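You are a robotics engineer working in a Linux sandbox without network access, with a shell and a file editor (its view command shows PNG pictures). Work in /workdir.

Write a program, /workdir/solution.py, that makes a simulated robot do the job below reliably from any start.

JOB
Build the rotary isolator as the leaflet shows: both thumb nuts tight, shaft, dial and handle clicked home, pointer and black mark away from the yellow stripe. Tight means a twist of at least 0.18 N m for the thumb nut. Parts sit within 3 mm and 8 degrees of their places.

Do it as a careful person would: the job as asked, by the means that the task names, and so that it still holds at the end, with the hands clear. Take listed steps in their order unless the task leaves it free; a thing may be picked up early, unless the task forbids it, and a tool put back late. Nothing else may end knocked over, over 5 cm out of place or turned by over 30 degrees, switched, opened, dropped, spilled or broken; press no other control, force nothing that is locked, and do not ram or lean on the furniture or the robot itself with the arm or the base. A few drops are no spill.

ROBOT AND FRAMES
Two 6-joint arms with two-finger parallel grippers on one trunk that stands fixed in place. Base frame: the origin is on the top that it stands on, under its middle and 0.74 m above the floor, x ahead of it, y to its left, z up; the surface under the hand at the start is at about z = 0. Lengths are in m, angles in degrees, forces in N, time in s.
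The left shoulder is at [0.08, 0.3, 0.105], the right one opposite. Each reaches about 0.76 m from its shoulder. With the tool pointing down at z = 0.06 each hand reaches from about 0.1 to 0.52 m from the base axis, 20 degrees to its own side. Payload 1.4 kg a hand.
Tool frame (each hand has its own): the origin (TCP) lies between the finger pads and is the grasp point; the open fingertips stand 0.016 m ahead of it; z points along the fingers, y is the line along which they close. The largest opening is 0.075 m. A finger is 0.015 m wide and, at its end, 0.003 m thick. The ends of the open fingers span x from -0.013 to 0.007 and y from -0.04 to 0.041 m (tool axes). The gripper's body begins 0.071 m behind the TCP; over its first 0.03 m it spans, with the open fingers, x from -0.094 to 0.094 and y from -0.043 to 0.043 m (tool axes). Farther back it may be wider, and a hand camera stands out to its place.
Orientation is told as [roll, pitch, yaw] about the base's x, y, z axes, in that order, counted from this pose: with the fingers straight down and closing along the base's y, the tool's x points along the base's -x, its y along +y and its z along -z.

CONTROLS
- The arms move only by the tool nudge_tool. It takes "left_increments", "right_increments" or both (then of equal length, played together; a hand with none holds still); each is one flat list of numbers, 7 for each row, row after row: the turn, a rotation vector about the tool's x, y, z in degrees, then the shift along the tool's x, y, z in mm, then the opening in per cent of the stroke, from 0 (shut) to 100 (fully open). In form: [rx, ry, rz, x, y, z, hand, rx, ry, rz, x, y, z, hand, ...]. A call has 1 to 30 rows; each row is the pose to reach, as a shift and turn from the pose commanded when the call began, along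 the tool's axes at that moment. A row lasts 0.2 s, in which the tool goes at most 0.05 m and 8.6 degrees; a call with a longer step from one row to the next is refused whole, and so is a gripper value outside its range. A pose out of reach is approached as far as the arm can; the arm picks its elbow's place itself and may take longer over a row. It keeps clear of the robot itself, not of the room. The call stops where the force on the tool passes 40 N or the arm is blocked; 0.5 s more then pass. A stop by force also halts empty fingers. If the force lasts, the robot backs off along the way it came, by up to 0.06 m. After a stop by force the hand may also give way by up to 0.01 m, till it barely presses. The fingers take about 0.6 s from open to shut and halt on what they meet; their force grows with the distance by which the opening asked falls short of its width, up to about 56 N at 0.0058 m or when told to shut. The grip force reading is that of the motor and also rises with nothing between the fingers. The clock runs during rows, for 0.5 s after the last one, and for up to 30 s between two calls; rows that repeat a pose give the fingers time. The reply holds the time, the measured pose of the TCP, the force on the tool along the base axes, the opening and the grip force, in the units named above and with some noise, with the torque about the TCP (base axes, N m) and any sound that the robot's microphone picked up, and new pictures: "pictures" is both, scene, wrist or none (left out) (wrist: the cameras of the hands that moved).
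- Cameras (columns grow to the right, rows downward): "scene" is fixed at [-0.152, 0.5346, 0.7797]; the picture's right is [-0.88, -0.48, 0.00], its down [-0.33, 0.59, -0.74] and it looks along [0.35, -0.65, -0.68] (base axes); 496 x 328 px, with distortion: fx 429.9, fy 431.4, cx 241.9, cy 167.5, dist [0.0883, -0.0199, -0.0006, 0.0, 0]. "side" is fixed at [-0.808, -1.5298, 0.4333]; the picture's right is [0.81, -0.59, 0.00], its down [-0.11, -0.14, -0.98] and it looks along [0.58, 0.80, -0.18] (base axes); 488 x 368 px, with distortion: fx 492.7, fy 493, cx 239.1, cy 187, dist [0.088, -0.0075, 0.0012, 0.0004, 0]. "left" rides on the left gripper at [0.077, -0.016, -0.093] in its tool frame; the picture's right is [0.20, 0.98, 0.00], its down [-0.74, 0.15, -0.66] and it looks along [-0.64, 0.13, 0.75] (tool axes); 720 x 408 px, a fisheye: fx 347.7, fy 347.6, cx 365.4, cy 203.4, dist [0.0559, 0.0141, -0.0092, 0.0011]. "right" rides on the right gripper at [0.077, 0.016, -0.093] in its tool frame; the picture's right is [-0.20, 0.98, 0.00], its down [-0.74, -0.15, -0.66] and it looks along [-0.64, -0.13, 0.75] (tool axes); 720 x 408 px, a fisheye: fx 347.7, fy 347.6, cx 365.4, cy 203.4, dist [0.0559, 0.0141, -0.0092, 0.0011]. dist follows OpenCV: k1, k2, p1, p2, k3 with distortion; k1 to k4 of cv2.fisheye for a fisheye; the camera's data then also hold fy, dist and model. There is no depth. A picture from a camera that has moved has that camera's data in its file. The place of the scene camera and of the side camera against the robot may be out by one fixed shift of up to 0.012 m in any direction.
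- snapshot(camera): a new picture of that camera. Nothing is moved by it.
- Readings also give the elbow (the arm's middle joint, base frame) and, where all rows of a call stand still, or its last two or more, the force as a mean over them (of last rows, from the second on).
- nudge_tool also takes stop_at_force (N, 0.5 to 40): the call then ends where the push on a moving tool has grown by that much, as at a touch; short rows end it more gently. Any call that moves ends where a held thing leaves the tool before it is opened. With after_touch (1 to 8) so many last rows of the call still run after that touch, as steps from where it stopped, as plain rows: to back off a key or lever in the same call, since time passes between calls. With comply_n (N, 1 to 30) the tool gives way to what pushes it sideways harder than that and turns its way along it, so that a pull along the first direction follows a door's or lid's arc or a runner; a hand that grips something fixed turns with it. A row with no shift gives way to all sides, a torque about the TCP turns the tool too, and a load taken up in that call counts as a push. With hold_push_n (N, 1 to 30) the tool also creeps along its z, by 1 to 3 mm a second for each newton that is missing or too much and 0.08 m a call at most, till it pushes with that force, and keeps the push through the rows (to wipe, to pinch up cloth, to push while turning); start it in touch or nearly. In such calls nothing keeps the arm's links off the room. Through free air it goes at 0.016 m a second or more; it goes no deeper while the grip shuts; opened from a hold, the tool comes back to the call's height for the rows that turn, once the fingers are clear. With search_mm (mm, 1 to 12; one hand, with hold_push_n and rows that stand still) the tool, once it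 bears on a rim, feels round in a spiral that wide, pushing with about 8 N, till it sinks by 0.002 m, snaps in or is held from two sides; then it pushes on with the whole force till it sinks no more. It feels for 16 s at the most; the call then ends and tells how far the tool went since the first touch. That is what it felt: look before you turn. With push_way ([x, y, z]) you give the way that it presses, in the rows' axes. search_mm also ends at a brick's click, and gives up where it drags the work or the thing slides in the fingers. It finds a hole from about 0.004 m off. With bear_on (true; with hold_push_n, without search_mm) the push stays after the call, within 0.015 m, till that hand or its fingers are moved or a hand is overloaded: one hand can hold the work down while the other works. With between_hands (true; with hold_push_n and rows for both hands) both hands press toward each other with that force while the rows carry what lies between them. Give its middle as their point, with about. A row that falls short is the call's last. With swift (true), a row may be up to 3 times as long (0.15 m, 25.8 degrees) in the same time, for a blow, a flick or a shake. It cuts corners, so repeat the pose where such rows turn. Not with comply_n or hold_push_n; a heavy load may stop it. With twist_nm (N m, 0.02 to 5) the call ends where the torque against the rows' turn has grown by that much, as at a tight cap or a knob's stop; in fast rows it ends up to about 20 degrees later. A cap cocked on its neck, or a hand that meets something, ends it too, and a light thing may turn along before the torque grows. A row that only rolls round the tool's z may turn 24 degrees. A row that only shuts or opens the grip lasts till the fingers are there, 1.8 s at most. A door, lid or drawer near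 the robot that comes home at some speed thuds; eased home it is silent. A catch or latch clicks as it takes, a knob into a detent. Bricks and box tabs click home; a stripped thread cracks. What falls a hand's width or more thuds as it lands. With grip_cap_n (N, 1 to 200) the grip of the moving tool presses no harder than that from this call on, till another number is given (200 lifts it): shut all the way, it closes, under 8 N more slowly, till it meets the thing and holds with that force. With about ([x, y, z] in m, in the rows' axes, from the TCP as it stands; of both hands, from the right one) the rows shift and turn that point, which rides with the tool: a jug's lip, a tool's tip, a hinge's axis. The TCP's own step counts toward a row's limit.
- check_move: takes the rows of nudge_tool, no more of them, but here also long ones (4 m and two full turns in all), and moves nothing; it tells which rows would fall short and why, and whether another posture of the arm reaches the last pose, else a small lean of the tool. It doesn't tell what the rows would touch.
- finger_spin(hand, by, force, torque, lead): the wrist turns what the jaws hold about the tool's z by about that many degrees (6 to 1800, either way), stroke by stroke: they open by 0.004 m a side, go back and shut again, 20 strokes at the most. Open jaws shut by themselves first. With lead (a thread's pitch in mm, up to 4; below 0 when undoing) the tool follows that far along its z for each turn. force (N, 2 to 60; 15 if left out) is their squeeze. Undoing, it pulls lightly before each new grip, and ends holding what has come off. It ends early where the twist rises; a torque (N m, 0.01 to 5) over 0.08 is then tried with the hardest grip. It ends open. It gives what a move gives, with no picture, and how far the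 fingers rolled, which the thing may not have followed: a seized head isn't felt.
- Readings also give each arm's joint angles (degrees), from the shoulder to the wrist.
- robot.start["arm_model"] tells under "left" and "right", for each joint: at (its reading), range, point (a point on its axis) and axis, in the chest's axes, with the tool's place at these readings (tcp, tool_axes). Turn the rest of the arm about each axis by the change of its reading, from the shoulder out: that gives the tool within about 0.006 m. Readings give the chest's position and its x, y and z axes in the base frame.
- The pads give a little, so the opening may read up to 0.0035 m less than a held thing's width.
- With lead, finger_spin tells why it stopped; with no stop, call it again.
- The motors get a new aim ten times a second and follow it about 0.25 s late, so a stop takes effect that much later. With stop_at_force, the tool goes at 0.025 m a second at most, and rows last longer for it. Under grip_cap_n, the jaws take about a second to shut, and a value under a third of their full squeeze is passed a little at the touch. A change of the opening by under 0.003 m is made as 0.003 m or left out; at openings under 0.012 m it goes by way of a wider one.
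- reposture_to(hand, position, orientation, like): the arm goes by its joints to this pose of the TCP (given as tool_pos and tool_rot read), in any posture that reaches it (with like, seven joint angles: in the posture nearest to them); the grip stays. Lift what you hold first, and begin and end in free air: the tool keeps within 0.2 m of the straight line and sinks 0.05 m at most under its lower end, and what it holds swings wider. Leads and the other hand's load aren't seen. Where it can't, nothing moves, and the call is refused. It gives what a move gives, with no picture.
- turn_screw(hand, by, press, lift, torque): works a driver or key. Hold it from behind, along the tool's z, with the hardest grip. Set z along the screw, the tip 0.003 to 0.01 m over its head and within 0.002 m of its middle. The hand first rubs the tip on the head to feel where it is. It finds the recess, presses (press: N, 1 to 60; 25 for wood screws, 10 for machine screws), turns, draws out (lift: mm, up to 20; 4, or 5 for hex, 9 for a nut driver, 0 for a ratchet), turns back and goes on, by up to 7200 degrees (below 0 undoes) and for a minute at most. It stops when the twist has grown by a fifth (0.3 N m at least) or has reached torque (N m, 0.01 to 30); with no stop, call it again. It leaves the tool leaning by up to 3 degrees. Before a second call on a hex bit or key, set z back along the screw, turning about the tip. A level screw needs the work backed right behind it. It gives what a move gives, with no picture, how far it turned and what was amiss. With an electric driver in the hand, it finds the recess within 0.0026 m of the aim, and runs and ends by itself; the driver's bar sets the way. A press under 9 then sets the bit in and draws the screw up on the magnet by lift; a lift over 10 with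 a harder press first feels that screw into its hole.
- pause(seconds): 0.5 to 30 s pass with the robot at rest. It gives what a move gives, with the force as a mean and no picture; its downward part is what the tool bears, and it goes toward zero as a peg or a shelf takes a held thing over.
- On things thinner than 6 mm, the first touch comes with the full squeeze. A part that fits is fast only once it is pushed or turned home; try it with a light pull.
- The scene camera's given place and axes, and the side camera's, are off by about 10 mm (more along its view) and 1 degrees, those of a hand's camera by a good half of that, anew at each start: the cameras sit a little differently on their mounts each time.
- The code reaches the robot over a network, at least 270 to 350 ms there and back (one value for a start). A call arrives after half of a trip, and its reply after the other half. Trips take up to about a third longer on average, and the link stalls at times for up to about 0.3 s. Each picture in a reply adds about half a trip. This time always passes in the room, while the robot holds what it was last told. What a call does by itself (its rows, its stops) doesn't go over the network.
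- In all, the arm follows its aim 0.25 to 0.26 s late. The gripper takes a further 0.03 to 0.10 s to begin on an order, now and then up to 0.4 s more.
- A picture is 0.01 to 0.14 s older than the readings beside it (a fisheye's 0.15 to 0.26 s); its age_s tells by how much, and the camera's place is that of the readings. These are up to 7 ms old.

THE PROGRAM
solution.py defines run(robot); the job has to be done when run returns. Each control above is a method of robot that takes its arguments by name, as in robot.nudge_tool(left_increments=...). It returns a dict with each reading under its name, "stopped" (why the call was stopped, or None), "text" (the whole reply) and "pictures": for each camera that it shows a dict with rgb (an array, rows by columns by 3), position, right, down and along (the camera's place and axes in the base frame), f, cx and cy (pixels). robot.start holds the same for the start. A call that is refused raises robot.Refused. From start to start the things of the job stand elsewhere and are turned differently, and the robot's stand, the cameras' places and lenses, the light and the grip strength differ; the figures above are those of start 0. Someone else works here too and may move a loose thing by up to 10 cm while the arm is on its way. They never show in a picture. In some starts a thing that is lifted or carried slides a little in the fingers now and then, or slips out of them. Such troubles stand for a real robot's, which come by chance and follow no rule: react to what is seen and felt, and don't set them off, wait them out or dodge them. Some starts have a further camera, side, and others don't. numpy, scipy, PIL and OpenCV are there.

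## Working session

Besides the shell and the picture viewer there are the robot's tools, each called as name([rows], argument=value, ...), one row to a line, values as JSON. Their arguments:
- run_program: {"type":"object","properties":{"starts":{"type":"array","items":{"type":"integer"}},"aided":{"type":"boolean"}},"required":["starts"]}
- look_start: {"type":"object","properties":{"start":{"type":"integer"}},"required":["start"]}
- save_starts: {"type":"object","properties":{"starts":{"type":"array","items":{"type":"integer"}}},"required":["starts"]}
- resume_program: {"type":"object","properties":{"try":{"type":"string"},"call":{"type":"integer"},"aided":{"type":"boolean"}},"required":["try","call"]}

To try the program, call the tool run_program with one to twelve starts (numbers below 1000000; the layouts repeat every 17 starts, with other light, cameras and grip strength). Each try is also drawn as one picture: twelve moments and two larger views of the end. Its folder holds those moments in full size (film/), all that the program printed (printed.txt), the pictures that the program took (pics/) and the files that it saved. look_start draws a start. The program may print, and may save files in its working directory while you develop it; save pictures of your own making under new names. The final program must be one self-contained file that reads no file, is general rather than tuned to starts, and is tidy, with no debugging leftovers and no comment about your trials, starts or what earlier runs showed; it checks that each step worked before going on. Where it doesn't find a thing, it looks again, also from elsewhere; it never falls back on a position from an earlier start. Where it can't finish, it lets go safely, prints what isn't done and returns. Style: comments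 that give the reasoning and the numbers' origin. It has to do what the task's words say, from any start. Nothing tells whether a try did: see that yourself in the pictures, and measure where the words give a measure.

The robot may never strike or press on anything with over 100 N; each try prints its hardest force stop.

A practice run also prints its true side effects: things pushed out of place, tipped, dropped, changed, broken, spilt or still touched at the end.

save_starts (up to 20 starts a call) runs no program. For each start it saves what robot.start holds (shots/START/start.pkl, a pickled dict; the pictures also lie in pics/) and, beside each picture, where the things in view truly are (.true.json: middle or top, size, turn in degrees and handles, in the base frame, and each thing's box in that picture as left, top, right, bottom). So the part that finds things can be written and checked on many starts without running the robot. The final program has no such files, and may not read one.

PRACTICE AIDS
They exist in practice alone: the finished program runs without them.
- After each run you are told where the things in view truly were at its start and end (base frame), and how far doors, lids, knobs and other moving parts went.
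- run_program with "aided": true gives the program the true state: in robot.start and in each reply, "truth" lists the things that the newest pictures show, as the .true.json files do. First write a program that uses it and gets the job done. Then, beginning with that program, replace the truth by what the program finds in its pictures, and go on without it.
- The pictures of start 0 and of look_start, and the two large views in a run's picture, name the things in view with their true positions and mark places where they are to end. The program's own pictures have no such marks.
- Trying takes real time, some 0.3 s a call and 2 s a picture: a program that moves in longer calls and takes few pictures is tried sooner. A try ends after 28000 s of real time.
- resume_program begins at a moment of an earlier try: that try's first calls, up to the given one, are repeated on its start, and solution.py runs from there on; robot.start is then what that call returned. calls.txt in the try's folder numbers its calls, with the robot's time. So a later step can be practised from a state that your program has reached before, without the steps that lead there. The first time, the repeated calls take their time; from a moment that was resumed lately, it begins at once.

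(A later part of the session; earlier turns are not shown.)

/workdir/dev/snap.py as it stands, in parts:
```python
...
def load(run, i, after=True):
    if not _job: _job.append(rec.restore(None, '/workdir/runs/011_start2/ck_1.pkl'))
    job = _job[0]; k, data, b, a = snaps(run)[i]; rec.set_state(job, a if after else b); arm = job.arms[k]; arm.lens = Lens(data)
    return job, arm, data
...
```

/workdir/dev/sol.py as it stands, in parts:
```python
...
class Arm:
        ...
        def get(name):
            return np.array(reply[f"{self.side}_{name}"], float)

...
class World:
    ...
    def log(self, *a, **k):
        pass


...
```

View /workdir/v/a.png

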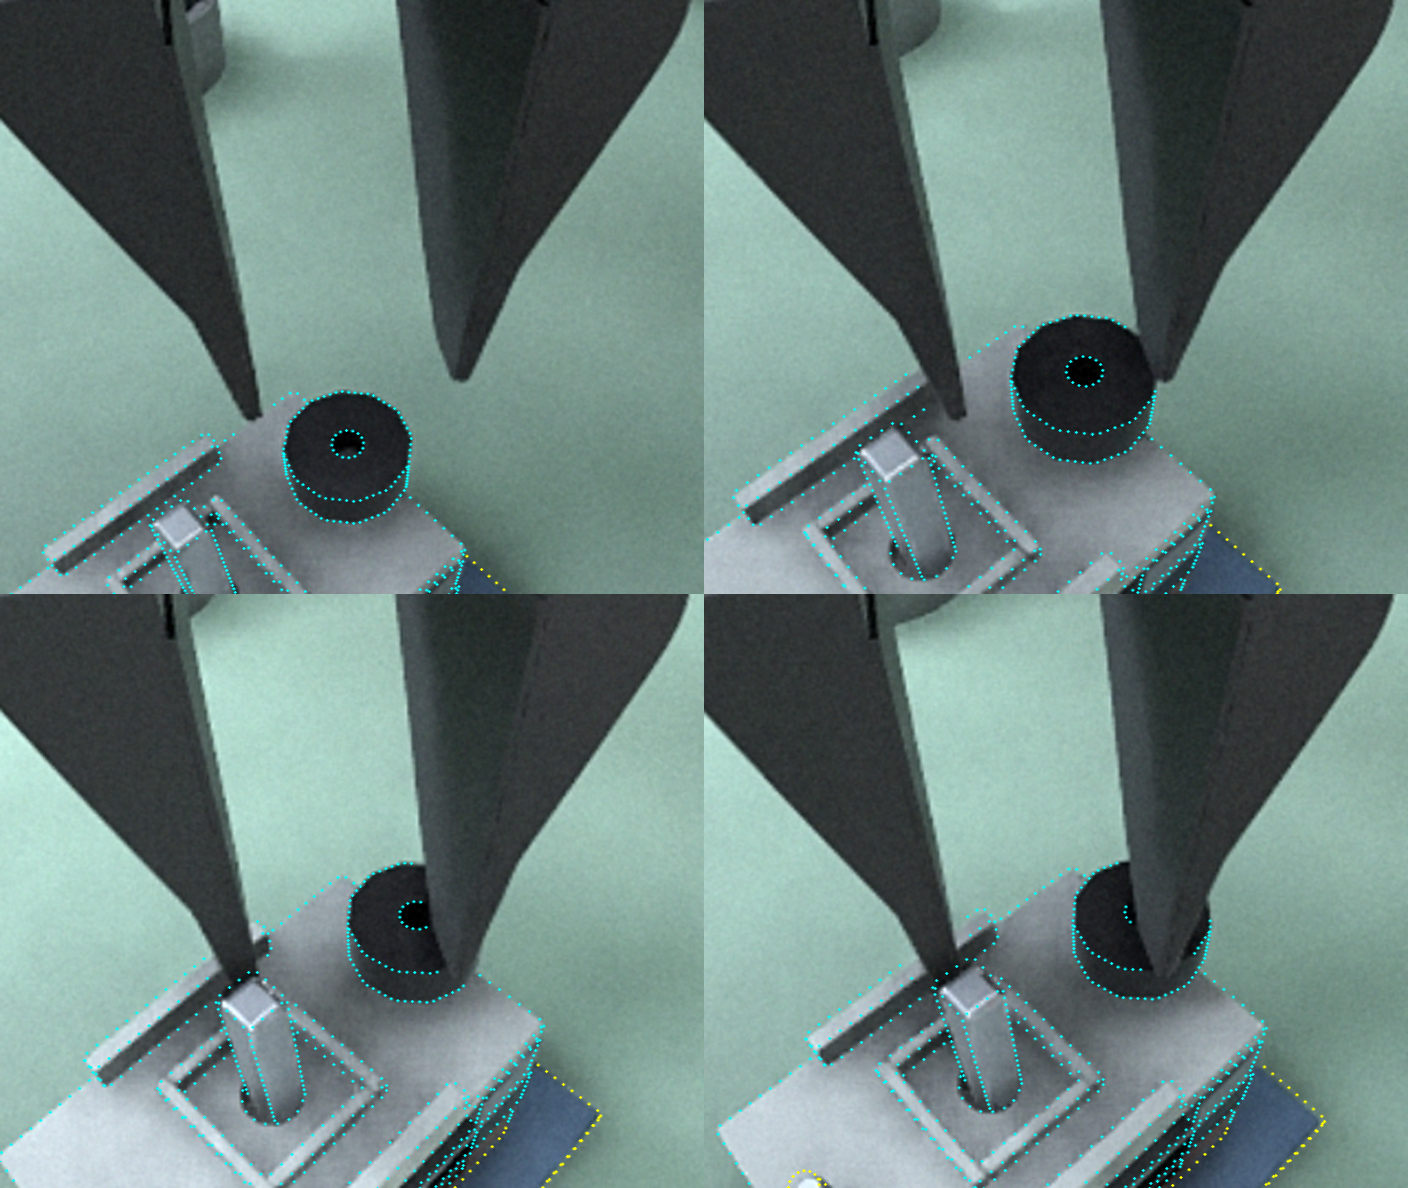

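```bash
cd /workdir/dev; python - <<'EOF'
import pickle, json
L = pickle.load(open('/workdir/runs/026_start2/log.pkl','rb'))
last=None
for i,(n,k,o) in enumerate(L):
    if i>195 and o.get('truth'):
        t=[(x['name'][:6],x['centre'],x.get('foot_top_z'),x['yaw']) for x in o['truth'] if 'dial' in x['name'] or 'handle' in x['name']]
        if t!=last: print(i,t)
        last=t
print(L[-1][2]['truth'][0])
EOF
grep -E "^PIC|dial|handle|^fitted" ../runs/026_start2/dev.txt | tail -42; python snap.py 026_start2 69,70,75,76 200,0,560,300 2.0
```

```text
196 [('dial p', [0.291, -0.317, 0.012], [0.0, 0.024], -157.0), ('switch', [0.405, -0.447, 0.015], [0.0, 0.029], 124.0)]
207 [('dial p', [0.293, -0.317, 0.034], [0.022, 0.046], -157.0), ('switch', [0.405, -0.447, 0.015], [0.0, 0.029], 124.0)]
208 [('dial p', [0.291, -0.151, 0.132], [0.119, 0.144], -93.0), ('switch', [0.405, -0.447, 0.015], [0.0, 0.029], 124.0)]
209 [('dial p', [0.293, -0.147, 0.131], [0.119, 0.143], -92.0), ('switch', [0.405, -0.447, 0.015], [0.0, 0.029], 124.0)]
210 [('dial p', [0.293, -0.147, 0.127], [0.115, 0.14], -92.0), ('switch', [0.405, -0.447, 0.015], [0.0, 0.029], 124.0)]
211 [('dial p', [0.293, -0.146, 0.124], [0.112, 0.136], -92.0), ('switch', [0.405, -0.447, 0.015], [0.0, 0.029], 124.0)]
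213 [('dial p', [0.292, -0.147, 0.123], [0.111, 0.135], -92.0), ('switch', [0.405, -0.447, 0.015], [0.0, 0.029], 124.0)]
214 [('dial p', [0.293, -0.146, 0.122], [0.11, 0.135], -92.0), ('switch', [0.405, -0.447, 0.015], [0.0, 0.029], 124.0)]
215 [('dial p', [0.292, -0.147, 0.12], [0.108, 0.132], -92.0), ('switch', [0.405, -0.447, 0.015], [0.0, 0.029], 124.0)]
216 [('dial p', [0.292, -0.147, 0.119], [0.107, 0.132], -92.0), ('switch', [0.405, -0.447, 0.015], [0.0, 0.029], 124.0)]
217 [('dial p', [0.294, -0.146, 0.115], [0.103, 0.128], -92.0), ('switch', [0.405, -0.447, 0.015], [0.0, 0.029], 124.0)]
218 [('dial p', [0.293, -0.146, 0.112], [0.1, 0.125], -92.0), ('switch', [0.405, -0.447, 0.015], [0.0, 0.029], 124.0)]
219 [('dial p', [0.293, -0.147, 0.096], [0.084, 0.109], -92.0), ('switch', [0.405, -0.447, 0.015], [0.0, 0.029], 124.0)]
220 [('dial p', [0.293, -0.146, 0.095], [0.083, 0.107], -92.0), ('switch', [0.405, -0.447, 0.015], [0.0, 0.029], 124.0)]
221 [('dial p', [0.293, -0.146, 0.094], [0.081, 0.106], -92.0), ('switch', [0.405, -0.447, 0.015], [0.0, 0.029], 124.0)]
222 [('dial p', [0.294, -0.148, 0.093], [0.081, 0.105], -92.0), ('switch', [0.405, -0.447, 0.015], [0.0, 0.029], 124.0)]
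223 [('dial p', [0.294, -0.147, 0.091], [0.079, 0.103], -92.0), ('switch', [0.405, -0.447, 0.015], [0.0, 0.029], 124.0)]
224 [('dial p', [0.293, -0.148, 0.09], [0.078, 0.102], -92.0), ('switch', [0.405, -0.447, 0.015], [0.0, 0.029], 124.0)]
225 [('dial p', [0.293, -0.147, 0.085], [0.073, 0.098], -92.0), ('switch', [0.405, -0.447, 0.015], [0.0, 0.029], 124.0)]
226 [('dial p', [0.293, -0.147, 0.084], [0.072, 0.096], -92.0), ('switch', [0.405, -0.447, 0.015], [0.0, 0.029], 124.0)]
227 [('dial p', [0.293, -0.147, 0.084], [0.071, 0.096], -92.0), ('switch', [0.405, -0.447, 0.015], [0.0, 0.029], 124.0)]
229 [('dial p', [0.293, -0.147, 0.083], [0.071, 0.096], -92.0), ('switch', [0.405, -0.447, 0.015], [0.0, 0.029], 124.0)]
230 [('dial p', [0.293, -0.147, 0.083], [0.07, 0.095], -92.0), ('switch', [0.405, -0.447, 0.015], [0.0, 0.029], 124.0)]
232 [('dial p', [0.293, -0.147, 0.083], [0.071, 0.095], -92.0), ('switch', [0.405, -0.447, 0.015], [0.0, 0.029], 124.0)]
242 [('dial p', [0.293, -0.147, 0.083], [0.071, 0.095], -92.0), ('switch', [0.407, -0.446, 0.015], [0.0, 0.029], 123.0)]
243 [('dial p', [0.293, -0.147, 0.083], [0.071, 0.095], -92.0), ('switch', [0.406, -0.445, 0.048], [0.033, 0.063], 123.0)]
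244 [('dial p', [0.293, -0.147, 0.083], [0.071, 0.095], -92.0), ('switch', [0.29, -0.151, 0.13], [0.116, 0.145], -94.0)]
245 [('dial p', [0.293, -0.147, 0.083], [0.071, 0.095], -92.0), ('switch', [0.293, -0.146, 0.133], [0.118, 0.148], -92.0)]
246 [('dial p', [0.293, -0.147, 0.083], [0.071, 0.095], -92.0), ('switch', [0.294, -0.146, 0.13], [0.115, 0.145], -92.0)]
247 [('dial p', [0.293, -0.147, 0.083], [0.071, 0.095], -92.0), ('switch', [0.294, -0.147, 0.128], [0.113, 0.143], -92.0)]
248 [('dial p', [0.293, -0.147, 0.083], [0.071, 0.095], -92.0), ('switch', [0.294, -0.147, 0.127], [0.112, 0.142], -93.0)]
249 [('dial p', [0.293, -0.147, 0.083], [0.071, 0.095], -92.0), ('switch', [0.293, -0.147, 0.126], [0.111, 0.141], -93.0)]
250 [('dial p', [0.293, -0.147, 0.083], [0.071, 0.095], -92.0), ('switch', [0.293, -0.147, 0.123], [0.108, 0.138], -93.0)]
251 [('dial p', [0.293, -0.147, 0.083], [0.071, 0.095], -92.0), ('switch', [0.293, -0.147, 0.118], [0.103, 0.133], -93.0)]
252 [('dial p', [0.293, -0.147, 0.083], [0.071, 0.095], -92.0), ('switch', [0.293, -0.147, 0.116], [0.101, 0.131], -93.0)]
253 [('dial p', [0.293, -0.147, 0.083], [0.071, 0.095], -92.0), ('switch', [0.293, -0.147, 0.111], [0.096, 0.126], -93.0)]
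254 [('dial p', [0.293, -0.147, 0.083], [0.071, 0.095], -92.0), ('switch', [0.293, -0.148, 0.11], [0.095, 0.125], -93.0)]
255 [('dial p', [0.293, -0.147, 0.083], [0.07, 0.095], -92.0), ('switch', [0.293, -0.148, 0.11], [0.095, 0.125], -93.0)]
257 [('dial p', [0.293, -0.147, 0.083], [0.071, 0.095], -92.0), ('switch', [0.293, -0.148, 0.11], [0.095, 0.125], -93.0)]
258 [('dial p', [0.293, -0.147, 0.083], [0.07, 0.095], -92.0), ('switch', [0.293, -0.148, 0.109], [0.094, 0.124], -92.0)]
260 [('dial p', [0.293, -0.147, 0.083], [0.071, 0.095], -92.0), ('switch', [0.294, -0.147, 0.109], [0.095, 0.124], -93.0)]
{'name': 'contact deck', 'centre': [0.293, -0.147, 0.024], 'size': [0.094, 0.056, 0.016], 'yaw': -93.0, 'tilt': 0, 'foot_top_z': [0.016, 0.032]}
  handle         r m=0.78 e=0.79 b=0.86 k=0.65 n=220 r=382 0.97 1.0
fetch  dial ((0.0, 0, 0, 0, 0), np.float64(1.3))
PIC 62
  dial           r m=0.88 e=0.87 b=0.99 k=0.76 n=180 r=176 7.88 1.0
  handle         r m=0.79 e=0.72 b=0.88 k=0.85 n=227 r=278 2.58 1.0
PIC 63
  dial           r m=0.87 e=0.86 b=0.99 k=0.73 n=180 r=159 1.3 1.0
  handle         r m=0.77 e=0.74 b=0.88 k=0.69 n=227 r=265 2.27 1.0
PIC 64
  dial           r m=0.86 e=0.83 b=0.98 k=0.76 n=141 r=144 0.76 0.79
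  handle         r m=0.77 e=0.71 b=0.88 k=0.73 n=227 r=266 1.63 1.0
PIC 65
  dial           r m=0.85 e=0.83 b=0.93 k=0.79 n=140 r=144 1.77 0.78
PIC 66
  dial           r m=0.84 e=0.83 b=0.93 k=0.73 n=140 r=144 0.84 0.78
PIC 67
  dial           r m=0.85 e=0.83 b=0.92 k=0.78 n=141 r=144 0.36 0.78
PIC 68
  dial           r m=0.87 e=0.85 b=0.98 k=0.76 n=173 r=159 1.09 0.97
PIC 69
  dial           r m=0.88 e=0.85 b=0.99 k=0.78 n=174 r=187 1.41 0.97
fitted  True [-0.06 -0.1  -0.26  0.23 -0.01  0.4 ]
fetch  handle ((0.0, 0, 0, 0, 0), np.float64(2.5))
PIC 70
  handle         r m=0.76 e=0.60 b=0.91 k=0.94 n=221 r=179 1.1 1.0
PIC 71
  handle         r m=0.81 e=0.69 b=0.91 k=0.98 n=216 r=163 9.44 1.0
PIC 72
  handle         r m=0.80 e=0.66 b=0.91 k=0.99 n=172 r=135 1.31 0.86
PIC 73
  handle         r m=0.75 e=0.61 b=0.87 k=0.95 n=175 r=134 0.46 0.81
  dial           r m=0.88 e=0.85 b=0.98 k=0.81 n=111 r=176 2.22 0.62
PIC 74
  handle         r m=0.75 e=0.61 b=0.85 k=0.98 n=175 r=134 0.29 0.82
  dial           r m=0.90 e=0.86 b=0.98 k=0.89 n=118 r=170 0.48 0.66
PIC 75
  dial           r m=0.91 e=0.88 b=0.98 k=0.88 n=123 r=171 3.16 0.67
  handle         r m=0.74 e=0.59 b=0.83 k=0.99 n=213 r=150 1.34 1.0
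PIC 76
  dial           r m=0.91 e=0.88 b=0.97 k=0.89 n=124 r=176 4.99 0.68
  handle         r m=0.75 e=0.61 b=0.84 k=0.98 n=213 r=155 1.77 1.0
fitted  True [ 0.23 -0.07  0.15  0.26 -0.88 -0.19]
77
```

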